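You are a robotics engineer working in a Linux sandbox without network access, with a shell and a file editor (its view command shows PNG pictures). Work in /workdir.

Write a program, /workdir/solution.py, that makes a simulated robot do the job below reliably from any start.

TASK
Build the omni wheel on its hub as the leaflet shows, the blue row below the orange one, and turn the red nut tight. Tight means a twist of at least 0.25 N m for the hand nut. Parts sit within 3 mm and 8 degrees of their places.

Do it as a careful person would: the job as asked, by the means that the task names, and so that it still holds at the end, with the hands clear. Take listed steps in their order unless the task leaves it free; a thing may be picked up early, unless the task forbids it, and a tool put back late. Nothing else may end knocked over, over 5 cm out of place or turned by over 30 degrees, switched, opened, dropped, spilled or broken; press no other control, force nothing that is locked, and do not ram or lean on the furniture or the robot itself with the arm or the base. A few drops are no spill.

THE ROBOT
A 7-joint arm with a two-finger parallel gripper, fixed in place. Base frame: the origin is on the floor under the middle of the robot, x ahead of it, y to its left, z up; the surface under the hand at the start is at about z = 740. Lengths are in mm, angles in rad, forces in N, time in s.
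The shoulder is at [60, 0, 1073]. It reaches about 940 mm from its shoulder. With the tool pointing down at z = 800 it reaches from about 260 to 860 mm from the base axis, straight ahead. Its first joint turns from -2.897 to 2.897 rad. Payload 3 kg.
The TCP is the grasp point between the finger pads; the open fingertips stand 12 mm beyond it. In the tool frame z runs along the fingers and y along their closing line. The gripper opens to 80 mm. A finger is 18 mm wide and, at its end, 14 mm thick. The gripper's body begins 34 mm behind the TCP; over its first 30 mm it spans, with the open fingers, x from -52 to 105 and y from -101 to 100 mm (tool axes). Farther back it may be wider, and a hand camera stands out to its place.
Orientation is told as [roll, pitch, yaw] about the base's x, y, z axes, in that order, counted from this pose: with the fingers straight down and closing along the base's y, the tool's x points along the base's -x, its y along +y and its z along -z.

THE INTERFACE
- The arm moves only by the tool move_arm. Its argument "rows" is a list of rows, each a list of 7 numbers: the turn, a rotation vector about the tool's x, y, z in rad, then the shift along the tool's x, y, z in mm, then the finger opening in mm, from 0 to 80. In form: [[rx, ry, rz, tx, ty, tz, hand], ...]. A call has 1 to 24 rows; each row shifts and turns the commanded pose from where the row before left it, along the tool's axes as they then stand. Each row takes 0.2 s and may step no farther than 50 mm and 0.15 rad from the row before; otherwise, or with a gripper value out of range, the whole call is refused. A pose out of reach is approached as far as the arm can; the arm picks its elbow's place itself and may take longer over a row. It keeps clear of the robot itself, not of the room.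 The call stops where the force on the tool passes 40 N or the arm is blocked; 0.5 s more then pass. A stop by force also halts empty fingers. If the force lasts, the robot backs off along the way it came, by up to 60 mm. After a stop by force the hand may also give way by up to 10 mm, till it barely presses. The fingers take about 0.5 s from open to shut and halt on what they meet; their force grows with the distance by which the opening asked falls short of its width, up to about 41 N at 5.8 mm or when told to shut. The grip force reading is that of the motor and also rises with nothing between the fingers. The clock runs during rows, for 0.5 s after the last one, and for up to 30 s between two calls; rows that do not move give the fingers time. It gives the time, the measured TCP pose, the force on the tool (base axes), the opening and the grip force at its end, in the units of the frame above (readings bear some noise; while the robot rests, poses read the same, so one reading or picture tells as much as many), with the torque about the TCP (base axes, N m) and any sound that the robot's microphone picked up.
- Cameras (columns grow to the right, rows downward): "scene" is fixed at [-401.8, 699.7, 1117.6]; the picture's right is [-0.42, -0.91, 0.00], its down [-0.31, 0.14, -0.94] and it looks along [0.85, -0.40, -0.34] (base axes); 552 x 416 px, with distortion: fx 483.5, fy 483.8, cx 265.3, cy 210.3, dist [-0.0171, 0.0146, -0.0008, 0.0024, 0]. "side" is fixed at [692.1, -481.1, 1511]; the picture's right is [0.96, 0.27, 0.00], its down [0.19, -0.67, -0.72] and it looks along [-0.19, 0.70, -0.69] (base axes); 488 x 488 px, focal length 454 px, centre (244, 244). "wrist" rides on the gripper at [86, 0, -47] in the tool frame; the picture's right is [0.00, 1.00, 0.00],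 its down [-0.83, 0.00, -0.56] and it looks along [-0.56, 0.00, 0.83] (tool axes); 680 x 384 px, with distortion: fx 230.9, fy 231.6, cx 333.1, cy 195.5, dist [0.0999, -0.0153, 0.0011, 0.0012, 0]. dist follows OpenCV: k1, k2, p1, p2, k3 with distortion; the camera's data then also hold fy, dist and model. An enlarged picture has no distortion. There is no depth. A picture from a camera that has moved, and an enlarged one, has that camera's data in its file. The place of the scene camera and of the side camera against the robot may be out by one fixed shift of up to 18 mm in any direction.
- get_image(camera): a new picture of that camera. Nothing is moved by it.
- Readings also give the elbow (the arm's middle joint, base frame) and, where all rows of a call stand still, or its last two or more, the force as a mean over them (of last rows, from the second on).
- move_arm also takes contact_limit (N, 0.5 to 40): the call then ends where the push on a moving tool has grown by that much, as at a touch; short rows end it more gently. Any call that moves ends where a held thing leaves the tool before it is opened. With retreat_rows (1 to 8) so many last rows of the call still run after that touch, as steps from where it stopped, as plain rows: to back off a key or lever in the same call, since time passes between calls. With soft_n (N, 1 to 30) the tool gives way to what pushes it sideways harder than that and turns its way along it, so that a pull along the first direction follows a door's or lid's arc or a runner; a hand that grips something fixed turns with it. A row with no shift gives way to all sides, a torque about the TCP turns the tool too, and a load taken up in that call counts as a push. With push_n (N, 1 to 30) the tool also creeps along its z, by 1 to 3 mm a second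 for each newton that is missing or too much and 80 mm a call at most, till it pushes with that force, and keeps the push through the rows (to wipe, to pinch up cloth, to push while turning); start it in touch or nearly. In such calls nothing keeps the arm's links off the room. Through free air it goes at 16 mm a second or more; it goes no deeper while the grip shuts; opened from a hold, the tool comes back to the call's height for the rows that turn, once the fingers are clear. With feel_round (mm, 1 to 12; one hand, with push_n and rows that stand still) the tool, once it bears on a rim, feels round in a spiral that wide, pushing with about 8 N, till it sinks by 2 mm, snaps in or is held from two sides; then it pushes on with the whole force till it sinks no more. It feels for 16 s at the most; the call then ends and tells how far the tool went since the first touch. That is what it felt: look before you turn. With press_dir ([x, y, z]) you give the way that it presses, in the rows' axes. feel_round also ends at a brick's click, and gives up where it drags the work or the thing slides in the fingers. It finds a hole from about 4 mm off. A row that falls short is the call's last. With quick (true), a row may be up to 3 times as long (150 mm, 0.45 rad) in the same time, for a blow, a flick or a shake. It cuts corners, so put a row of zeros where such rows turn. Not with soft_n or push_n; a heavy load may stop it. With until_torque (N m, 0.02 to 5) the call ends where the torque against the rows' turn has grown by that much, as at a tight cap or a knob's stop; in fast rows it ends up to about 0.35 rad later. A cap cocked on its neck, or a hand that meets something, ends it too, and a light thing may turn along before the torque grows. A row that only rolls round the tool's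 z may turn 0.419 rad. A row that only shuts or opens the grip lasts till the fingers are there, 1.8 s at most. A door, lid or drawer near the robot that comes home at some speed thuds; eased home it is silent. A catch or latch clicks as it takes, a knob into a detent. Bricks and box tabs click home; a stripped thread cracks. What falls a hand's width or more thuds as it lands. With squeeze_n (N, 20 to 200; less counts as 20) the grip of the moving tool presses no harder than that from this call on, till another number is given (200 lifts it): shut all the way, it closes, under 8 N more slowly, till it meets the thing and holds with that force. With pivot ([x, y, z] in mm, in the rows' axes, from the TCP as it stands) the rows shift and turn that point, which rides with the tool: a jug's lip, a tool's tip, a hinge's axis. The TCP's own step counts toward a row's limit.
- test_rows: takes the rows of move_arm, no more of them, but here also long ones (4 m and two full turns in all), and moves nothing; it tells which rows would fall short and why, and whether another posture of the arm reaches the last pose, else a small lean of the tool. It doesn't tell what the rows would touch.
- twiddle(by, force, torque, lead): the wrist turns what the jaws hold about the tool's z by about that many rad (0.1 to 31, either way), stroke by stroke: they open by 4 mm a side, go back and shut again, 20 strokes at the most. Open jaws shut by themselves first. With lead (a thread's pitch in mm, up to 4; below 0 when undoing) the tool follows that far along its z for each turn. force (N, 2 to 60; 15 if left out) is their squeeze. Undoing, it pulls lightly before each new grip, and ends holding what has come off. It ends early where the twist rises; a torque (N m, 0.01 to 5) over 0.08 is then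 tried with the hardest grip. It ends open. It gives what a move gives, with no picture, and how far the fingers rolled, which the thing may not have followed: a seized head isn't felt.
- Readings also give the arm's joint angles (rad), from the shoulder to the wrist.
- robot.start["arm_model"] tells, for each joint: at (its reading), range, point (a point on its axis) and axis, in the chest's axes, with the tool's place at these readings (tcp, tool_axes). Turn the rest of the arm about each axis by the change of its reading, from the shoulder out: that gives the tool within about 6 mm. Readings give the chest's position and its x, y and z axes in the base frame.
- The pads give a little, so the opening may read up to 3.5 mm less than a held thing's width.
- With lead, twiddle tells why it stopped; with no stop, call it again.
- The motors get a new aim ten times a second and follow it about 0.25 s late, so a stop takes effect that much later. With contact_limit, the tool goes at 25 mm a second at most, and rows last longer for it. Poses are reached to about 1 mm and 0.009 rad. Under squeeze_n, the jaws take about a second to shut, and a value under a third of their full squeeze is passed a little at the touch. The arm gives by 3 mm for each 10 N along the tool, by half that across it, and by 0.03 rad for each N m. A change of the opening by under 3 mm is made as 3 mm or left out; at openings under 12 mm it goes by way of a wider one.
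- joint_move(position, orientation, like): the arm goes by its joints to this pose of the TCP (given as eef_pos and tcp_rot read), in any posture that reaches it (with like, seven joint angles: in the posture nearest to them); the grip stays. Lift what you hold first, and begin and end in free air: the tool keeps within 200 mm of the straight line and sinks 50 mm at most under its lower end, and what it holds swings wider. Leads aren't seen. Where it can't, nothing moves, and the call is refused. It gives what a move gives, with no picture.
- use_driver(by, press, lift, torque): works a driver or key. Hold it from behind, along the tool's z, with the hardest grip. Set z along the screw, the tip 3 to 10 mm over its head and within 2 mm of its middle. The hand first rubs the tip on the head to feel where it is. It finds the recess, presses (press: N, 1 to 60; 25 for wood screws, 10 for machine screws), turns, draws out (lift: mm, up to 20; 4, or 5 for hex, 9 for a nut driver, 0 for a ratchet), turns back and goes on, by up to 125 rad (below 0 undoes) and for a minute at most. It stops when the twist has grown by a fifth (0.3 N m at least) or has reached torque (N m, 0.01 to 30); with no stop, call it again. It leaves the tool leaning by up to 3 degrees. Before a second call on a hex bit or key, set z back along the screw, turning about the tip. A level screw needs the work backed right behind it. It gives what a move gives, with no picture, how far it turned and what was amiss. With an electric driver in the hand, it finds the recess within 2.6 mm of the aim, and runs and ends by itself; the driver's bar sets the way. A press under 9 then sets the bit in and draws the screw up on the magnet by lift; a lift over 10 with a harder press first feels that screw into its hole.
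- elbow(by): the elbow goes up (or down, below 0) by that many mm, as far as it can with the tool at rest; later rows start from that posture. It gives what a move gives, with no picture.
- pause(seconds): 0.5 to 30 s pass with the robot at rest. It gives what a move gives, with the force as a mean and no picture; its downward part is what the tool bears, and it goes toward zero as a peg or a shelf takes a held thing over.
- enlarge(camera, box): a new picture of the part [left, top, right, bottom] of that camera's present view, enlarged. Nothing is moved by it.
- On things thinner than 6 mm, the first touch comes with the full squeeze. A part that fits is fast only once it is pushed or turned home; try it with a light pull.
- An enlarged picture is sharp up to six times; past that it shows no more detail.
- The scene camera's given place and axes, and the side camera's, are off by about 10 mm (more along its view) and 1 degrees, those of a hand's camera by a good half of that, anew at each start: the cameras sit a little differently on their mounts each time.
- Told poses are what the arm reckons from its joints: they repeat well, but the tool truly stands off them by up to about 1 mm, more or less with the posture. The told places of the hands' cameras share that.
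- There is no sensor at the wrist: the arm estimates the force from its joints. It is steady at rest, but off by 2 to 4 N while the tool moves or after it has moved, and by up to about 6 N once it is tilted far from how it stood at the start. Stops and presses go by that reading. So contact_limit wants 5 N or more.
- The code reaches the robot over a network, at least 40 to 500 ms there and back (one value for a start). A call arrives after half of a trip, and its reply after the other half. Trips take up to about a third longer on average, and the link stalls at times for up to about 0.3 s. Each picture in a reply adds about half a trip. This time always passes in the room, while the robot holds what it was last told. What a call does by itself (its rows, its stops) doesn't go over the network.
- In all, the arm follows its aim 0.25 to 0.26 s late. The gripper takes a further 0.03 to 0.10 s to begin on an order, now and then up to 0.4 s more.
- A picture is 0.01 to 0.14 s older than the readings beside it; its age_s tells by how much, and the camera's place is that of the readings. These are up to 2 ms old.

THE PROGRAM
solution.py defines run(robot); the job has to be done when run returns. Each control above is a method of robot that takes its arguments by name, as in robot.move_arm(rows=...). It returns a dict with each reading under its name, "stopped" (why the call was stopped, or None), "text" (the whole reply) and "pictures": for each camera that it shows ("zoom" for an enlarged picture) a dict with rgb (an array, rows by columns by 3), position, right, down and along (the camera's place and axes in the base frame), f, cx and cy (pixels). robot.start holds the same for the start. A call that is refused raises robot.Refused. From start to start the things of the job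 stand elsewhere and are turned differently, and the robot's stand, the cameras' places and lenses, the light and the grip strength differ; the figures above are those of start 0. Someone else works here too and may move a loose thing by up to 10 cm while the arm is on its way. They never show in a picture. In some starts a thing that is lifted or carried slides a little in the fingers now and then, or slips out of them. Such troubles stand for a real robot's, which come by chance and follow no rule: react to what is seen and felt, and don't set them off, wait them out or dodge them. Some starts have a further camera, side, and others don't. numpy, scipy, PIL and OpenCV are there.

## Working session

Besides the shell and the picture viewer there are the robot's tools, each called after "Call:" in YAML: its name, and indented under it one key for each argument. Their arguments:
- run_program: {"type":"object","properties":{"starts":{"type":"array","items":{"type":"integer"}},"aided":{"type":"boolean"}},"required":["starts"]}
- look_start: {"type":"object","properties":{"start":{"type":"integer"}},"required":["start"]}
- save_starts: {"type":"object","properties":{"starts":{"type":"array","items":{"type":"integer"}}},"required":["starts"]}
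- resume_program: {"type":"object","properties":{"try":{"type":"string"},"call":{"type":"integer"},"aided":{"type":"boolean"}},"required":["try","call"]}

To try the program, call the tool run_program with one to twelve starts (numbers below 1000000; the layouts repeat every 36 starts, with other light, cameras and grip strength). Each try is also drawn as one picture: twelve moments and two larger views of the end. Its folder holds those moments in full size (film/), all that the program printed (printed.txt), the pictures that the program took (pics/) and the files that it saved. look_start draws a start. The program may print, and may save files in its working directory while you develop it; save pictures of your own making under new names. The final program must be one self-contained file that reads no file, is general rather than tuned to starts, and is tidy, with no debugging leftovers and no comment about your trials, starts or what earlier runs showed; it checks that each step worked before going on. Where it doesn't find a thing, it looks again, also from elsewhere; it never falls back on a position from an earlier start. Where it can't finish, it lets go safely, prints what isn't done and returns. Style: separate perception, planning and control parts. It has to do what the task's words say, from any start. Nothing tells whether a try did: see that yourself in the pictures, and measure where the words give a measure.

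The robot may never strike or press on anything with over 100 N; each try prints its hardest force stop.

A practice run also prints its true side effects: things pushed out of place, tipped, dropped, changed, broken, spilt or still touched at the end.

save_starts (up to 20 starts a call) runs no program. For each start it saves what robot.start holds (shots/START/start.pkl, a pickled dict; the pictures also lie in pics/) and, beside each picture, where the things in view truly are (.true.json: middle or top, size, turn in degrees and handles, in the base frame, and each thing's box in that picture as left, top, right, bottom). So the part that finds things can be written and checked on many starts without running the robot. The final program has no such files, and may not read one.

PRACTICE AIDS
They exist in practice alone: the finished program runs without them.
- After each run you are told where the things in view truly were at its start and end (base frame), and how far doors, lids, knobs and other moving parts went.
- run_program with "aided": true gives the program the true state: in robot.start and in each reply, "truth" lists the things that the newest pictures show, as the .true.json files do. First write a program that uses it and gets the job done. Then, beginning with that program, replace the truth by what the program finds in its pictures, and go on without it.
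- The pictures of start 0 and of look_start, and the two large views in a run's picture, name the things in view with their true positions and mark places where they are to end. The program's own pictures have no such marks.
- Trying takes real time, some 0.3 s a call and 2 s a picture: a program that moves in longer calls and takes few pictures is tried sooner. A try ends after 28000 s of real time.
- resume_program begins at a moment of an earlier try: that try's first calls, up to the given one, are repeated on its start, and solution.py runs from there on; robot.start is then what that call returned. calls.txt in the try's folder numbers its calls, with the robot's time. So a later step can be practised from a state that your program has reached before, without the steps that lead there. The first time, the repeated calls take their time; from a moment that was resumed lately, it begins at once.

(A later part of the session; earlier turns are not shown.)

View /workdir/dev/m.png

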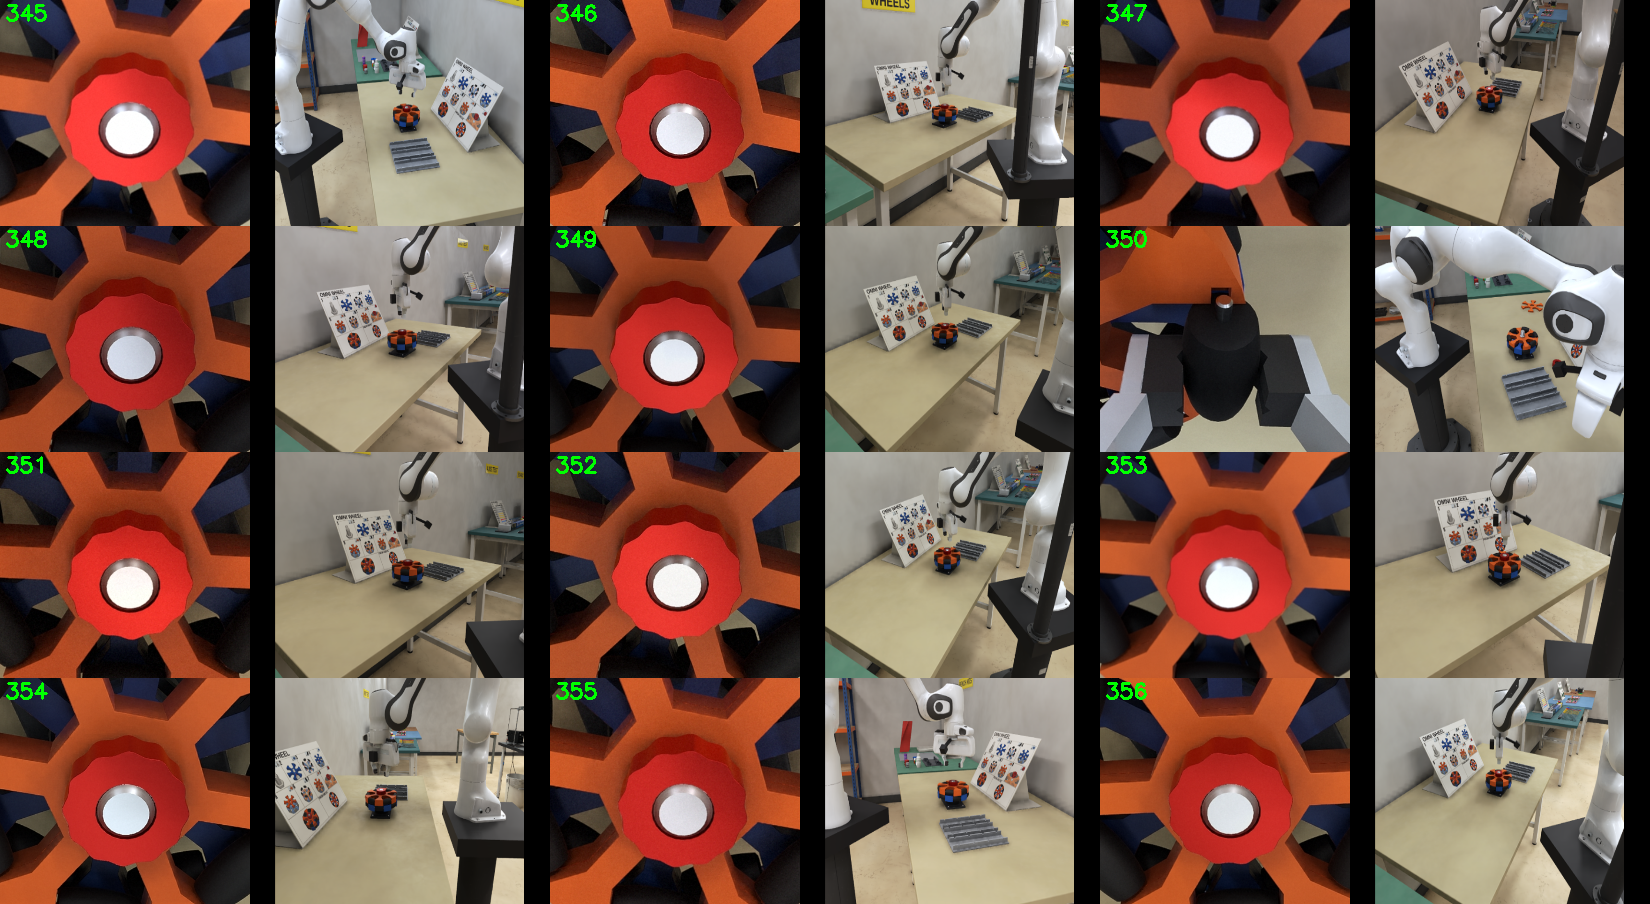

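Call:
run_program:
  starts: [357,358,359,360,361,362,363,364,365,366,367,368]

```text
start 357: the program ran to its end; ended at 776 s after 569 calls; force stops 0; side effects: none; picture: runs/040_start357/film.png
truly, at the start (base frame, mm): slotted carrier middle [211.0, 373.0, 747.0], turned 63.0 degrees; wheel roller middle [751.0, 149.0, 751.0], turned -55.0 degrees; wheel roller middle [514.0, 52.0, 751.0], turned -4.0 degrees; wheel roller middle [358.0, 290.0, 751.0], turned -130.0 degrees; wheel roller middle [504.0, 470.0, 751.0], turned 57.0 degrees; wheel roller middle [671.0, 117.0, 751.0], turned 132.0 degrees; wheel roller middle [789.0, 277.0, 751.0], turned 142.0 degrees; plain cover middle [50.0, 553.0, 744.0], turned 2.0 degrees; slotted carrier middle [293.0, 587.0, 747.0], turned -46.0 degrees; wheel roller middle [637.0, 375.0, 751.0], turned -137.0 degrees; wheel roller middle [572.0, 407.0, 751.0], turned -68.0 degrees; wheel roller middle [748.0, 366.0, 751.0], turned -83.0 degrees; wheel roller middle [723.0, 51.0, 751.0], turned -160.0 degrees; wheel roller middle [720.0, 316.0, 751.0], turned 123.0 degrees; wheel roller middle [367.0, 164.0, 751.0], turned 20.0 degrees; plain cover middle [163.0, 786.0, 744.0], turned 48.0 degrees
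truly, at the end (base frame, mm): slotted carrier middle [400.0, 414.0, 781.0], turned 74.0 degrees; wheel roller middle [417.0, 351.0, 808.0], turned 16.0 degrees; wheel roller middle [383.0, 476.0, 808.0], turned 16.0 degrees; wheel roller middle [417.0, 477.0, 785.0], turned 164.0 degrees; wheel roller middle [462.0, 430.0, 785.0], turned 104.0 degrees; wheel roller middle [337.0, 430.0, 808.0], turned 76.0 degrees; wheel roller middle [354.0, 368.0, 808.0], turned -45.0 degrees; plain cover middle [400.0, 414.0, 792.0], turned -46.0 degrees; slotted carrier middle [399.0, 414.0, 804.0], turned -44.0 degrees; wheel roller middle [337.0, 398.0, 785.0], turned -76.0 degrees; wheel roller middle [356.0, 461.0, 785.0], turned 44.0 degrees; wheel roller middle [445.0, 461.0, 808.0], turned -45.0 degrees; wheel roller middle [462.0, 398.0, 808.0], turned -104.0 degrees; wheel roller middle [445.0, 367.0, 785.0], turned -136.0 degrees; wheel roller middle [382.0, 352.0, 785.0], turned -16.0 degrees; plain cover middle [399.0, 414.0, 815.0], turned 16.0 degrees
The wheel is built and its nut is tight.

start 358: the program ran to its end; ended at 851 s after 581 calls; force stops 0; side effects: none; picture: runs/040_start358/film.png
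truly, at the start (base frame, mm): slotted carrier middle [135.0, 378.0, 747.0], turned 44.0 degrees; wheel roller middle [359.0, 281.0, 751.0], turned -15.0 degrees; wheel roller middle [433.0, 466.0, 751.0], turned 19.0 degrees; wheel roller middle [526.0, -32.0, 751.0], turned 11.0 degrees; wheel roller middle [612.0, 32.0, 751.0], turned 162.0 degrees; wheel roller middle [412.0, 63.0, 751.0], turned -59.0 degrees; wheel roller middle [290.0, 176.0, 751.0], turned 78.0 degrees; plain cover middle [93.0, 656.0, 744.0], turned -55.0 degrees; slotted carrier middle [245.0, 531.0, 747.0], turned -143.0 degrees; wheel roller middle [483.0, 327.0, 751.0], turned 167.0 degrees; wheel roller middle [373.0, 107.0, 751.0], turned 165.0 degrees; wheel roller middle [469.0, 426.0, 751.0], turned 31.0 degrees; wheel roller middle [712.0, 168.0, 751.0], turned 154.0 degrees; wheel roller middle [260.0, 297.0, 751.0], turned -115.0 degrees; wheel roller middle [544.0, 127.0, 755.0], turned -124.0 degrees; plain cover middle [297.0, 770.0, 744.0], turned -99.0 degrees
truly, at the end (base frame, mm): slotted carrier middle [364.0, 378.0, 781.0], turned 14.0 degrees; wheel roller middle [409.0, 332.0, 785.0], turned -136.0 degrees; wheel roller middle [427.0, 395.0, 785.0], turned 104.0 degrees; wheel roller middle [317.0, 334.0, 808.0], turned 133.0 degrees; wheel roller middle [302.0, 397.0, 808.0], turned 73.0 degrees; wheel roller middle [411.0, 423.0, 808.0], turned -47.0 degrees; wheel roller middle [347.0, 316.0, 785.0], turned 164.0 degrees; plain cover middle [364.0, 379.0, 792.0], turned -106.0 degrees; slotted carrier middle [364.0, 378.0, 804.0], turned -167.0 degrees; wheel roller middle [381.0, 441.0, 785.0], turned 164.0 degrees; wheel roller middle [426.0, 360.0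, 808.0], turned -107.0 degrees; wheel roller middle [302.0, 362.0, 785.0], turned 105.0 degrees; wheel roller middle [350.0, 441.0, 808.0], turned -167.0 degrees; wheel roller middle [319.0, 425.0, 785.0], turned -136.0 degrees; wheel roller middle [378.0, 315.0, 808.0], turned -166.0 degrees; plain cover middle [364.0, 378.0, 815.0], turned -107.0 degrees
The wheel is built and its nut is tight.

start 359: the program ran to its end; ended at 820 s after 636 calls; force stops 0; side effects: none; picture: runs/040_start359/film.png
truly, at the start (base frame, mm): slotted carrier middle [169.0, 403.0, 747.0], turned -47.0 degrees; wheel roller middle [293.0, 325.0, 751.0], turned 60.0 degrees; wheel roller middle [374.0, 163.0, 751.0], turned -119.0 degrees; wheel roller middle [605.0, 329.0, 751.0], turned 31.0 degrees; wheel roller middle [414.0, 83.0, 751.0], turned -75.0 degrees; wheel roller middle [327.0, 268.0, 751.0], turned -17.0 degrees; wheel roller middle [709.0, -62.0, 751.0], turned 153.0 degrees; plain cover middle [28.0, 534.0, 744.0], turned 147.0 degrees; slotted carrier middle [294.0, 547.0, 747.0], turned -43.0 degrees; wheel roller middle [240.0, 278.0, 751.0], turned -26.0 degrees; wheel roller middle [413.0, 498.0, 751.0], turned 14.0 degrees; wheel roller middle [688.0, 84.0, 751.0], turned -110.0 degrees; wheel roller middle [399.0, 240.0, 751.0], turned -101.0 degrees; wheel roller middle [707.0, 214.0, 751.0], turned -56.0 degrees; wheel roller middle [627.0, -11.0, 751.0], turned 115.0 degrees; plain cover middle [155.0, 721.0, 744.0], turned 4.0 degrees
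truly, at the end (base frame, mm): slotted carrier middle [400.0, 343.0, 781.0], turned -108.0 degrees; wheel roller middle [382.0, 406.0, 808.0], turned 16.0 degrees; wheel roller middle [337.0, 329.0, 785.0], turned -78.0 degrees; wheel roller middle [380.0, 280.0, 785.0], turned -18.0 degrees; wheel roller middle [445.0, 389.0, 808.0], turned -44.0 degrees; wheel roller middle [463.0, 357.0, 785.0], turned -78.0 degrees; wheel roller middle [463.0, 327.0, 808.0], turned 76.0 degrees; plain cover middle [400.0, 343.0, 792.0], turned 73.0 degrees; slotted carrier middle [400.0, 343.0, 804.0], turned -44.0 degrees; wheel roller middle [356.0, 391.0, 785.0], turned 43.0 degrees; wheel roller middle [420.0, 405.0, 785.0], turned -18.0 degrees; wheel roller middle [355.0, 296.0, 808.0], turned -44.0 degrees; wheel roller middle [444.0, 295.0, 785.0], turned -137.0 degrees; wheel roller middle [337.0, 359.0, 808.0], turned 76.0 degrees; wheel roller middle [417.0, 281.0, 808.0], turned -164.0 degrees; plain cover middle [400.0, 343.0, 815.0], turned -44.0 degrees
Trying again: a move was cut short (stopped in row 8: the held thing left the tool; the commanded pose is now the measured one).
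Trying again: a move was cut short (stopped in row 3: the held thing left the tool; the commanded pose is now the measured one).
The wheel is built and its nut is tight.

start 360: the program ran to its end; ended at 795 s after 585 calls; force stops 0; side effects: none; picture: runs/040_start360/film.png
truly, at the start (base frame, mm): slotted carrier middle [269.0, 333.0, 747.0], turned 56.0 degrees; wheel roller middle [589.0, 236.0, 751.0], turned 103.0 degrees; wheel roller middle [366.0, 241.0, 751.0], turned -105.0 degrees; wheel roller middle [602.0, 150.0, 755.0], turned -132.0 degrees; wheel roller middle [614.0, 421.0, 751.0], turned -173.0 degrees; wheel roller middle [899.0, 87.0, 751.0], turned -8.0 degrees; wheel roller middle [438.0, 225.0, 751.0], turned -134.0 degrees; plain cover middle [181.0, 559.0, 744.0], turned -69.0 degrees; slotted carrier middle [398.0, 482.0, 747.0], turned -46.0 degrees; wheel roller middle [372.0, 173.0, 751.0], turned -138.0 degrees; wheel roller middle [515.0, 26.0, 751.0], turned -65.0 degrees; wheel roller middle [632.0, -81.0, 751.0], turned 163.0 degrees; wheel roller middle [490.0, 83.0, 751.0], turned 33.0 degrees; wheel roller middle [808.0, 233.0, 751.0], turned 147.0 degrees; wheel roller middle [854.0, 13.0, 751.0], turned -89.0 degrees; plain cover middle [384.0, 723.0, 744.0], turned 144.0 degrees
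truly, at the end (base frame, mm): slotted carrier middle [506.0, 307.0, 781.0], turned 13.0 degrees; wheel roller middle [525.0, 370.0, 785.0], turned 163.0 degrees; wheel roller middle [443.0, 292.0, 785.0], turned -77.0 degrees; wheel roller middle [550.0, 260.0, 785.0], turned -137.0 degrees; wheel roller middle [461.0, 354.0, 785.0], turned 43.0 degrees; wheel roller middle [567.0, 288.0, 808.0], turned -107.0 degrees; wheel roller middle [569.0, 323.0, 785.0], turned -77.0 degrees; plain cover middle [506.0, 307.0, 792.0], turned -107.0 degrees; slotted carrier middle [506.0, 307.0, 804.0], turned -47.0 degrees; wheel roller middle [486.0, 245.0, 785.0], turned -17.0 degrees; wheel roller middle [490.0, 371.0, 808.0], turned 13.0 degrees; wheel roller middle [458.0, 262.0, 808.0], turned 133.0 degrees; wheel roller middle [553.0, 353.0, 808.0], turned 133.0 degrees; wheel roller middle [444.0, 326.0, 808.0], turned 73.0 degrees; wheel roller middle [520.0, 244.0, 808.0], turned 13.0 degrees; plain cover middle [506.0, 307.0, 815.0], turned 133.0 degrees
The wheel is built and its nut is tight.

start 361: the program ran to its end; ended at 971 s after 545 calls; force stops 0; side effects: none; picture: runs/040_start361/film.png
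truly, at the start (base frame, mm): slotted carrier middle [230.0, 380.0, 747.0], turned -47.0 degrees; wheel roller middle [345.0, 254.0, 751.0], turned 43.0 degrees; wheel roller middle [448.0, 253.0, 751.0], turned 33.0 degrees; wheel roller middle [835.0, 35.0, 751.0], turned -66.0 degrees; wheel roller middle [385.0, 200.0, 751.0], turned -168.0 degrees; wheel roller middle [367.0, 340.0, 751.0], turned -29.0 degrees; wheel roller middle [601.0, 332.0, 751.0], turned -130.0 degrees; plain cover middle [62.0, 618.0, 744.0], turned 162.0 degrees; slotted carrier middle [381.0, 526.0, 747.0], turned -32.0 degrees; wheel roller middle [405.0, 123.0, 751.0], turned -58.0 degrees; wheel roller middle [460.0, 158.0, 751.0], turned 92.0 degrees; wheel roller middle [787.0, 191.0, 751.0], turned -141.0 degrees; wheel roller middle [502.0, 445.0, 751.0], turned 38.0 degrees; wheel roller middle [663.0, 318.0, 751.0], turned -170.0 degrees; wheel roller middle [754.0, 285.0, 751.0], turned 83.0 degrees; plain cover middle [304.0, 760.0, 744.0], turned -7.0 degrees
truly, at the end (base frame, mm): slotted carrier middle [470.0, 343.0, 781.0], turned -47.0 degrees; wheel roller middle [407.0, 328.0, 785.0], turned 103.0 degrees; wheel roller middle [408.0, 360.0, 808.0], turned 75.0 degrees; wheel roller middle [486.0, 280.0, 808.0], turned 15.0 degrees; wheel roller middle [452.0, 280.0, 785.0], turned 163.0 degrees; wheel roller middle [533.0, 358.0, 785.0], turned -77.0 degrees; wheel roller middle [426.0, 390.0, 785.0], turned -136.0 degrees; plain cover middle [470.0, 343.0, 792.0], turned 134.0 degrees; slotted carrier middle [470.0, 343.0, 804.0], turned -45.0 degrees; wheel roller middle [516.0, 389.0, 808.0], turned -46.0 degrees; wheel roller middle [515.0, 296.0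, 785.0], turned 43.0 degrees; wheel roller middle [424.0, 298.0, 808.0], turned -46.0 degrees; wheel roller middle [488.0, 405.0, 785.0], turned -16.0 degrees; wheel roller middle [533.0, 326.0, 808.0], turned -105.0 degrees; wheel roller middle [454.0, 405.0, 808.0], turned -165.0 degrees; plain cover middle [470.0, 343.0, 815.0], turned -45.0 degrees
The wheel is built and its nut is tight.

start 362: the program ran to its end; ended at 848 s after 644 calls; force stops 0; side effects: none; picture: runs/040_start362/film.png
truly, at the start (base frame, mm): slotted carrier middle [215.0, 469.0, 747.0], turned -114.0 degrees; wheel roller middle [361.0, 284.0, 751.0], turned -165.0 degrees; wheel roller middle [529.0, 512.0, 751.0], turned 152.0 degrees; wheel roller middle [609.0, 71.0, 751.0], turned -169.0 degrees; wheel roller middle [498.0, 145.0, 751.0], turned 154.0 degrees; wheel roller middle [776.0, 82.0, 751.0], turned -180.0 degrees; wheel roller middle [533.0, 214.0, 755.0], turned 55.0 degrees; plain cover middle [34.0, 678.0, 744.0], turned -24.0 degrees; slotted carrier middle [351.0, 617.0, 747.0], turned -41.0 degrees; wheel roller middle [399.0, 379.0, 751.0], turned 149.0 degrees; wheel roller middle [695.0, 271.0, 755.0], turned 63.0 degrees; wheel roller middle [467.0, 231.0, 753.0], turned -131.0 degrees; wheel roller middle [784.0, 325.0, 751.0], turned 136.0 degrees; wheel roller middle [569.0, 118.0, 751.0], turned -102.0 degrees; wheel roller middle [410.0, 201.0, 751.0], turned 159.0 degrees; plain cover middle [199.0, 820.0, 744.0], turned -144.0 degrees
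truly, at the end (base frame, mm): slotted carrier middle [435.0, 449.0, 781.0], turned -166.0 degrees; wheel roller middle [498.0, 465.0, 785.0], turned -76.0 degrees; wheel roller middle [481.0, 403.0, 785.0], turned 44.0 degrees; wheel roller middle [421.0, 512.0, 808.0], turned -167.0 degrees; wheel roller middle [372.0, 433.0, 785.0], turned 104.0 degrees; wheel roller middle [373.0, 467.0, 808.0], turned -107.0 degrees; wheel roller middle [450.0, 386.0, 808.0], turned -167.0 degrees; plain cover middle [435.0, 449.0, 792.0], turned -46.0 degrees; slotted carrier middle [435.0, 449.0, 804.0], turned -47.0 degrees; wheel roller middle [390.0, 495.0, 785.0], turned -136.0 degrees; wheel roller middle [497.0, 430.0, 808.0], turned 73.0 degrees; wheel roller middle [388.0, 404.0, 808.0], turned -47.0 degrees; wheel roller middle [482.0, 493.0, 808.0], turned 133.0 degrees; wheel roller middle [417.0, 386.0, 785.0], turned -16.0 degrees; wheel roller middle [453.0, 511.0, 785.0], turned 164.0 degrees; plain cover middle [435.0, 449.0, 815.0], turned -107.0 degrees
The wheel is built and its nut is tight.

start 363: the program ran to its end; ended at 810 s after 604 calls; force stops 0; side effects: none; picture: runs/040_start363/film.png
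truly, at the start (base frame, mm): slotted carrier middle [328.0, 370.0, 747.0], turned 33.0 degrees; wheel roller middle [572.0, 241.0, 751.0], turned 161.0 degrees; wheel roller middle [648.0, 3.0, 751.0], turned -50.0 degrees; wheel roller middle [537.0, 87.0, 751.0], turned 177.0 degrees; wheel roller middle [581.0, 460.0, 751.0], turned 48.0 degrees; wheel roller middle [921.0, 135.0, 751.0], turned 59.0 degrees; wheel roller middle [690.0, 364.0, 751.0], turned -169.0 degrees; plain cover middle [165.0, 529.0, 744.0], turned -40.0 degrees; slotted carrier middle [475.0, 504.0, 747.0], turned -49.0 degrees; wheel roller middle [501.0, 178.0, 751.0], turned 171.0 degrees; wheel roller middle [819.0, 71.0, 751.0], turned -133.0 degrees; wheel roller middle [737.0, 314.0, 751.0], turned -52.0 degrees; wheel roller middle [636.0, 415.0, 751.0], turned 133.0 degrees; wheel roller middle [905.0, 211.0, 751.0], turned -155.0 degrees; wheel roller middle [454.0, 250.0, 751.0], turned 86.0 degrees; plain cover middle [370.0, 761.0, 744.0], turned 165.0 degrees
truly, at the end (base frame, mm): slotted carrier middle [541.0, 343.0, 781.0], turned 14.0 degrees; wheel roller middle [588.0, 388.0, 808.0], turned 133.0 degrees; wheel roller middle [526.0, 406.0, 808.0], turned 13.0 degrees; wheel roller middle [585.0, 296.0, 785.0], turned 44.0 degrees; wheel roller middle [603.0, 359.0, 785.0], turned 104.0 degrees; wheel roller middle [603.0, 325.0, 808.0], turned 73.0 degrees; wheel roller middle [495.0, 390.0, 785.0], turned -136.0 degrees; plain cover middle [541.0, 343.0, 792.0], turned -106.0 degrees; slotted carrier middle [541.0, 343.0, 804.0], turned -47.0 degrees; wheel roller middle [478.0, 327.0, 785.0], turned -76.0 degrees; wheel roller middle [479.0, 362.0, 808.0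], turned -107.0 degrees; wheel roller middle [523.0, 281.0, 785.0], turned -17.0 degrees; wheel roller middle [493.0, 298.0, 808.0], turned 133.0 degrees; wheel roller middle [554.0, 280.0, 808.0], turned -167.0 degrees; wheel roller middle [558.0, 406.0, 785.0], turned 164.0 degrees; plain cover middle [541.0, 343.0, 815.0], turned 133.0 degrees
The wheel is built and its nut is tight.

start 364: the program ran to its end; ended at 426 s after 331 calls; force stops 0; side effects: omni hub is still touched; picture: runs/040_start364/film.png
truly, at the start (base frame, mm): slotted carrier middle [165.0, 424.0, 747.0], turned 149.0 degrees; wheel roller middle [363.0, 285.0, 751.0], turned 89.0 degrees; wheel roller middle [422.0, 140.0, 751.0], turned 165.0 degrees; wheel roller middle [772.0, 261.0, 751.0], turned 27.0 degrees; wheel roller middle [678.0, 100.0, 751.0], turned 9.0 degrees; wheel roller middle [555.0, -3.0, 751.0], turned 115.0 degrees; wheel roller middle [832.0, 169.0, 751.0], turned -56.0 degrees; plain cover middle [31.0, 638.0, 744.0], turned -35.0 degrees; slotted carrier middle [304.0, 580.0, 747.0], turned -65.0 degrees; wheel roller middle [484.0, 85.0, 751.0], turned -21.0 degrees; wheel roller middle [523.0, 427.0, 751.0], turned 158.0 degrees; wheel roller middle [599.0, 348.0, 751.0], turned 109.0 degrees; wheel roller middle [292.0, 245.0, 751.0], turned -76.0 degrees; wheel roller middle [474.0, 497.0, 751.0], turned -126.0 degrees; wheel roller middle [697.0, 281.0, 751.0], turned -143.0 degrees; plain cover middle [164.0, 810.0, 744.0], turned -45.0 degrees
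truly, at the end (base frame, mm): slotted carrier middle [74.0, 457.0, 1078.0], turned 139.0 degrees; wheel roller middle [25.0, 500.0, 1082.0], turned 49.0 degrees; wheel roller middle [122.0, 415.0, 1082.0], turned 49.0 degrees; wheel roller middle [772.0, 261.0, 751.0], turned 27.0 degrees; wheel roller middle [678.0, 100.0, 751.0], turned 9.0 degrees; wheel roller middle [555.0, -3.0, 751.0], turned 115.0 degrees; wheel roller middle [832.0, 169.0, 751.0], turned -56.0 degrees; plain cover middle [74.0, 457.0, 1089.0], turned -101.0 degrees; slotted carrier middle [304.0, 580.0, 747.0], turned -65.0 degrees; wheel roller middle [484.0, 85.0, 751.0], turned -21.0 degrees; wheel roller middle [87.0, 521.0, 1082.0], turned 169.0 degrees; wheel roller middle [61.0, 394.0, 1082.0], turned 169.0 degrees; wheel roller middle [12.0, 436.0, 1082.0], turned -71.0 degrees; wheel roller middle [135.0, 479.0, 1082.0], turned 109.0 degrees; wheel roller middle [697.0, 281.0, 751.0], turned -143.0 degrees; plain cover middle [164.0, 810.0, 744.0], turned -45.0 degrees
Trying again: the grip isn't right (gap 23.8 mm).
Trying again: there is no clear way.
Trying again: there is no clear way.
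Trying again: there is no clear way.
Stopped at the blue cover: there is nowhere to lay the part down.
Not done: the blue cover, the orange carrier, the orange row's rollers, the orange cover, the red nut.
Trying again: there is no clear way.
Trying again: there is no clear way.
Trying again: there is no clear way.

start 365: the program ran to its end; ended at 993 s after 535 calls; force stops 0; side effects: none; picture: runs/040_start365/film.png
truly, at the start (base frame, mm): slotted carrier middle [207.0, 327.0, 747.0], turned -94.0 degrees; wheel roller middle [336.0, 230.0, 751.0], turned 180.0 degrees; wheel roller middle [695.0, -154.0, 751.0], turned -71.0 degrees; wheel roller middle [619.0, 250.0, 751.0], turned 66.0 degrees; wheel roller middle [723.0, -9.0, 751.0], turned -161.0 degrees; wheel roller middle [508.0, -4.0, 751.0], turned 137.0 degrees; wheel roller middle [520.0, 247.0, 751.0], turned 49.0 degrees; plain cover middle [20.0, 468.0, 744.0], turned 30.0 degrees; slotted carrier middle [329.0, 482.0, 747.0], turned -50.0 degrees; wheel roller middle [427.0, 59.0, 751.0], turned -100.0 degrees; wheel roller middle [544.0, 365.0, 751.0], turned -149.0 degrees; wheel roller middle [317.0, 151.0, 751.0], turned -172.0 degrees; wheel roller middle [431.0, 180.0, 751.0], turned -87.0 degrees; wheel roller middle [484.0, 398.0, 751.0], turned 30.0 degrees; wheel roller middle [561.0, 300.0, 751.0], turned -27.0 degrees; plain cover middle [179.0, 649.0, 744.0], turned 140.0 degrees
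truly, at the end (base frame, mm): slotted carrier middle [435.0, 307.0, 781.0], turned -106.0 degrees; wheel roller middle [372.0, 290.0, 785.0], turned 104.0 degrees; wheel roller middle [498.0, 292.0, 808.0], turned 76.0 degrees; wheel roller middle [480.0, 261.0, 785.0], turned 45.0 degrees; wheel roller middle [452.0, 245.0, 808.0], turned -164.0 degrees; wheel roller middle [372.0, 323.0, 808.0], turned 77.0 degrees; wheel roller middle [391.0, 260.0, 808.0], turned 136.0 degrees; plain cover middle [435.0, 307.0, 792.0], turned -46.0 degrees; slotted carrier middle [435.0, 308.0, 804.0], turned -44.0 degrees; wheel roller middle [417.0, 370.0, 808.0], turned 16.0 degrees; wheel roller middle [452.0, 370.0, 785.0], turned 165.0 degrees; wheel roller middle [479.0, 355.0, 808.0], turned 136.0 degrees; wheel roller middle [417.0, 245.0, 785.0], turned 165.0 degrees; wheel roller middle [497.0, 323.0, 785.0], turned 104.0 degrees; wheel roller middle [389.0, 354.0, 785.0], turned 44.0 degrees; plain cover middle [435.0, 308.0, 815.0], turned 76.0 degrees
The wheel is built and its nut is tight.

start 366: the program ran to its end; ended at 969 s after 657 calls; force stops 0; side effects: none; picture: runs/040_start366/film.png
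truly, at the start (base frame, mm): slotted carrier middle [358.0, 482.0, 747.0], turned -52.0 degrees; wheel roller middle [845.0, 28.0, 751.0], turned 84.0 degrees; wheel roller middle [581.0, 520.0, 751.0], turned 7.0 degrees; wheel roller middle [741.0, 419.0, 751.0], turned 58.0 degrees; wheel roller middle [507.0, 239.0, 751.0], turned 85.0 degrees; wheel roller middle [655.0, 358.0, 751.0], turned 10.0 degrees; wheel roller middle [675.0, 38.0, 751.0], turned 54.0 degrees; plain cover middle [174.0, 677.0, 744.0], turned -155.0 degrees; slotted carrier middle [471.0, 634.0, 747.0], turned -39.0 degrees; wheel roller middle [354.0, 308.0, 751.0], turned -45.0 degrees; wheel roller middle [534.0, 300.0, 751.0], turned -62.0 degrees; wheel roller middle [644.0, 543.0, 751.0], turned 117.0 degrees; wheel roller middle [767.0, 88.0, 751.0], turned -126.0 degrees; wheel roller middle [738.0, -13.0, 751.0], turned 5.0 degrees; wheel roller middle [842.0, 277.0, 751.0], turned -28.0 degrees; plain cover middle [299.0, 825.0, 744.0], turned -135.0 degrees
truly, at the end (base frame, mm): slotted carrier middle [541.0, 414.0, 781.0], turned -107.0 degrees; wheel roller middle [603.0, 395.0, 808.0], turned -106.0 degrees; wheel roller middle [587.0, 459.0, 808.0], turned -47.0 degrees; wheel roller middle [478.0, 399.0, 785.0], turned 103.0 degrees; wheel roller middle [497.0, 461.0, 785.0], turned 43.0 degrees; wheel roller middle [604.0, 428.0, 785.0], turned 103.0 degrees; wheel roller middle [494.0, 368.0, 808.0], turned 133.0 degrees; plain cover middle [541.0, 414.0, 792.0], turned -167.0 degrees; slotted carrier middle [541.0, 414.0, 804.0], turned -46.0 degrees; wheel roller middle [522.0, 351.0, 785.0], turned -18.0 degrees; wheel roller middle [586.0, 366.0, 785.0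], turned -137.0 degrees; wheel roller middle [560.0, 476.0, 785.0], turned 163.0 degrees; wheel roller middle [479.0, 431.0, 808.0], turned -107.0 degrees; wheel roller middle [556.0, 350.0, 808.0], turned 13.0 degrees; wheel roller middle [525.0, 476.0, 808.0], turned 14.0 degrees; plain cover middle [541.0, 414.0, 815.0], turned -166.0 degrees
Trying again: the camera couldn't be calibrated.
The wheel is built and its nut is tight.

start 367: the program ran to its end; ended at 862 s after 626 calls; force stops 0; side effects: none; picture: runs/040_start367/film.png
truly, at the start (base frame, mm): slotted carrier middle [512.0, 235.0, 747.0], turned -145.0 degrees; wheel roller middle [807.0, -188.0, 751.0], turned -177.0 degrees; wheel roller middle [640.0, -506.0, 751.0], turned -4.0 degrees; wheel roller middle [549.0, -104.0, 751.0], turned 41.0 degrees; wheel roller middle [488.0, -369.0, 751.0], turned 106.0 degrees; wheel roller middle [495.0, -285.0, 751.0], turned 110.0 degrees; wheel roller middle [677.0, -420.0, 751.0], turned -98.0 degrees; plain cover middle [599.0, 475.0, 744.0], turned -73.0 degrees; slotted carrier middle [743.0, 205.0, 747.0], turned -73.0 degrees; wheel roller middle [770.0, 57.0, 751.0], turned -19.0 degrees; wheel roller middle [565.0, 38.0, 751.0], turned -27.0 degrees; wheel roller middle [818.0, -6.0, 751.0], turned -81.0 degrees; wheel roller middle [493.0, -143.0, 751.0], turned -81.0 degrees; wheel roller middle [727.0, -176.0, 755.0], turned -172.0 degrees; wheel roller middle [808.0, -107.0, 751.0], turned -130.0 degrees; plain cover middle [793.0, 426.0, 744.0], turned -85.0 degrees
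truly, at the end (base frame, mm): slotted carrier middle [675.0, 10.0, 781.0], turned -150.0 degrees; wheel roller middle [674.0, -55.0, 785.0], turned 179.0 degrees; wheel roller middle [708.0, -45.0, 808.0], turned 32.0 degrees; wheel roller middle [619.0, 42.0, 785.0], turned 60.0 degrees; wheel roller middle [640.0, 64.0, 808.0], turned -148.0 degrees; wheel roller middle [705.0, 67.0, 808.0], turned 152.0 degrees; wheel roller middle [610.0, 8.0, 808.0], turned -88.0 degrees; plain cover middle [675.0, 10.0, 792.0], turned -90.0 degrees; slotted carrier middle [675.0, 10.0, 804.0], turned -88.0 degrees; wheel roller middle [740.0, 12.0, 808.0], turned -88.0 degrees; wheel roller middle [732.0, 42.0, 785.0], turned -60.0 degrees; wheel roller middle [644.0, -46.0, 808.0], turned -28.0 degrees; wheel roller middle [731.0, -23.0, 785.0], turned 59.0 degrees; wheel roller middle [618.0, -23.0, 785.0], turned -61.0 degrees; wheel roller middle [675.0, 75.0, 785.0], turned 0.0 degrees; plain cover middle [675.0, 10.0, 815.0], turned -88.0 degrees
The wheel is built and its nut is tight.

start 368: the program ran to its end; ended at 812 s after 591 calls; force stops 0; side effects: none; picture: runs/040_start368/film.png
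truly, at the start (base frame, mm): slotted carrier middle [273.0, 435.0, 747.0], turned 129.0 degrees; wheel roller middle [565.0, 387.0, 751.0], turned 26.0 degrees; wheel roller middle [494.0, 144.0, 751.0], turned 59.0 degrees; wheel roller middle [438.0, 220.0, 751.0], turned -27.0 degrees; wheel roller middle [817.0, 273.0, 751.0], turned 112.0 degrees; wheel roller middle [563.0, 78.0, 751.0], turned 59.0 degrees; wheel roller middle [728.0, 103.0, 751.0], turned 78.0 degrees; plain cover middle [116.0, 600.0, 744.0], turned -38.0 degrees; slotted carrier middle [367.0, 612.0, 747.0], turned -57.0 degrees; wheel roller middle [503.0, 500.0, 751.0], turned 161.0 degrees; wheel roller middle [482.0, 275.0, 751.0], turned -38.0 degrees; wheel roller middle [622.0, 15.0, 751.0], turned -52.0 degrees; wheel roller middle [598.0, 482.0, 751.0], turned -147.0 degrees; wheel roller middle [378.0, 313.0, 751.0], turned -110.0 degrees; wheel roller middle [830.0, 176.0, 751.0], turned 34.0 degrees; plain cover middle [205.0, 793.0, 744.0], turned 145.0 degrees
truly, at the end (base frame, mm): slotted carrier middle [470.0, 413.0, 781.0], turned 133.0 degrees; wheel roller middle [533.0, 429.0, 785.0], turned 103.0 degrees; wheel roller middle [515.0, 367.0, 785.0], turned 43.0 degrees; wheel roller middle [451.0, 351.0, 785.0], turned -17.0 degrees; wheel roller middle [408.0, 432.0, 808.0], turned -107.0 degrees; wheel roller middle [455.0, 476.0, 808.0], turned 13.0 degrees; wheel roller middle [423.0, 369.0, 808.0], turned 133.0 degrees; plain cover middle [470.0, 413.0, 792.0], turned -107.0 degrees; slotted carrier middle [470.0, 413.0, 804.0], turned -47.0 degrees; wheel roller middle [517.0, 457.0, 808.0], turned 133.0 degrees; wheel roller middle [408.0, 398.0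, 785.0], turned 103.0 degrees; wheel roller middle [484.0, 351.0, 808.0], turned 13.0 degrees; wheel roller middle [425.0, 460.0, 785.0], turned -137.0 degrees; wheel roller middle [489.0, 476.0, 785.0], turned -16.0 degrees; wheel roller middle [532.0, 395.0, 808.0], turned 73.0 degrees; plain cover middle [470.0, 413.0, 815.0], turned 133.0 degrees
The wheel is built and its nut is tight.
```

```bash
cd /workdir && ls runs/040_start364/pics/*.png | tail -6 | tr '\n' ' '; tail -32 runs/040_start364/calls.txt | tr '\n' ';'; python - <<'E'
import cv2,json,numpy as np,glob
d='runs/040_start364/'
fs=sorted(glob.glob(d+'pics/*.png'))[-2:]+sorted(glob.glob(d+'film/*.png'))[-2:]
ims=[]
for f in fs:
    im=cv2.imread(f);im=cv2.resize(im,(600,400));cv2.putText(im,f[-14:],(5,20),0,0.7,(0,255,0),2);ims.append(im)
cv2.imwrite('dev/m.png',np.vstack([np.hstack(ims[i:i+2]) for i in (0,2)]))
E
grep -n "class Grasp" -A22 dev/src/3_planning.py; grep -n "def lowest_over_hub" -A14 dev/src/3_planning.py; cat dev/xdrop2.py
```

```text
runs/040_start364/pics/295_zoom.png runs/040_start364/pics/298_wrist.png runs/040_start364/pics/301_wrist.png runs/040_start364/pics/304_zoom.png runs/040_start364/pics/309_zoom.png runs/040_start364/pics/312_zoom.png 300 396.0 s joint_move;301 397.0 s move_arm;302 398.2 s joint_move;303 399.1 s joint_move;304 399.9 s joint_move;305 400.8 s joint_move;306 401.6 s joint_move;307 402.7 s move_arm;308 403.9 s joint_move;309 404.8 s joint_move;310 405.6 s joint_move;311 406.5 s joint_move;312 407.3 s joint_move;313 408.4 s move_arm;314 409.5 s joint_move;315 410.4 s joint_move;316 411.3 s joint_move;317 412.1 s joint_move;318 413.0 s joint_move;319 414.0 s move_arm;320 415.1 s joint_move;321 416.1 s joint_move;322 416.9 s joint_move;323 417.8 s joint_move;324 418.6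 s joint_move;325 419.7 s move_arm;326 420.8 s joint_move;327 421.7 s joint_move;328 422.8 s joint_move;329 423.7 s joint_move;330 424.5 s joint_move;331 425.6 s move_arm;142:class Grasp:
143-    """A way to hold a shape. Only a final grasp can mount it; the others bring it out to one."""
144-    hand: Pose          # the tool in the shape's frame
145-    opening: float      # on the way in
146-    width: float        # what the fingers close on
147-    final: bool
148-    swings: bool = False    # whether the shutting fingers turn it across their line
149-
150-    def fits(self, gap):
151-        """Whether the shut fingers can have the thing between them as planned, at this gap."""
152-        if self.final:
153-            return self.width - 5 < gap < self.width + 1.5
154-        return 9.0 < gap < self.width + 8
155-
156-
157-def leaning(centre, yaw, pitch=0.0, roll=0.0):
158-    return Pose(centre, rot("z", yaw) @ rot("x", roll) @ rot("y", pitch) @ FINGERS_DOWN)
159-
160-
161-def roller_grasps():
162-    """Across the barrel, from pin to pin, or on the barrel's ends above the pins; in degrees."""
163-    kinds = [(0, skew, (21.6 + 18 * np.sin(abs(skew) * DEG)) / np.cos(skew * DEG))
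164-             for skew in both_ways(0, 10, 20, 30)]
342:def lowest_over_hub(scene, tool):
343-    """The pose, raised as far as the palm needs to stay off the hub's top."""
344-    thread = scene.hub.solids()[1]
345-    while thread.distance(tool.apply(HAND_SKIN)) < 1.0:
346-        tool = tool.raised(0.5)
347-    return tool
348-
349-
350-# ---- Looks and ways ----
351-
352-def at_ease(tool):
353-    """The pose, moved in or out till the arm is neither folded nor stretched."""
354-    outward = unit((tool.p - SHOULDER) * [1, 1, 0])
355-    for _ in range(40):
356-        arm = Posture.behind(tool)

import random as _rnd
_DROPS = {}
def _let_fall(a, goal, radii):
    b, arm, sc = a.bench, a.arm, a.scene
    route = b.way_to(goal)
    if not route: return
    poses = [p for x, y in zip([arm.aim] + route, route) for p in between(x, y, 20.0, 0.06)]
    r = _rnd.uniform(*radii)
    k = next((i for i, p in enumerate(poses) if flat_distance(p.p, sc.hub.pose.p) < r), len(poses) - 1)
    name, gap = _name(b.held.shape), arm.gap
    arm.move(*poses[:k + 1]); arm.fingers(min(80, gap + 12))
    print("DROP", name, f"r {flat_distance(arm.pose.p, sc.hub.pose.p):.0f}", arm.pose.p)
    arm.move(arm.aim.raised(20)); arm.fingers(0)
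    raise Mishap("dropped for a test")
_hover = Assembly.hover
def _hover2(a, place):
    _rnd.seed(int(a.scene.hub.pose.p[0] * 10) + _ST["n"])
    b = a.bench; name = _name(b.held.shape)
    if _DROPS.get(name, 0) < PLATE_DROPS:
        _DROPS[name] = _DROPS.get(name, 0) + 1
        b.look_at_held()
        rise = a.scene.hub.pose.p[2] + SHAFT_LENGTH + 6 - place.p[2]
        pose = next(plan_threadings(a.scene, place, b.held, a.arm.aim))
        _let_fall(a, (pose @ b.held.pose.inv()).raised(rise + 14), (5, 110))
    return _hover(a, place)
Assembly.hover = _hover2
_lower = Assembly.lower_roller
def _lower2(a, slot, shift):
    key = (len(a.plates), slot)
    if slot in ROLLER_DROPS and key not in _DROPS:
        _DROPS[key] = 1; b = a.bench
        _rnd.seed(int(a.scene.hub.pose.p[0] * 10) + _ST["n"])
        seat = roller_seat(a.plates[-1], slot)
        turn = next(plan_seatings(a.scene, seat, b.held, a.arm.aim))
        _let_fall(a, (seat @ turn @ b.held.pose.inv()).raised(25), (75, 115))
    return _lower(a, slot, shift)
Assembly.lower_roller = _lower2
PLATE_DROPS, ROLLER_DROPS = 1, (3,)
```

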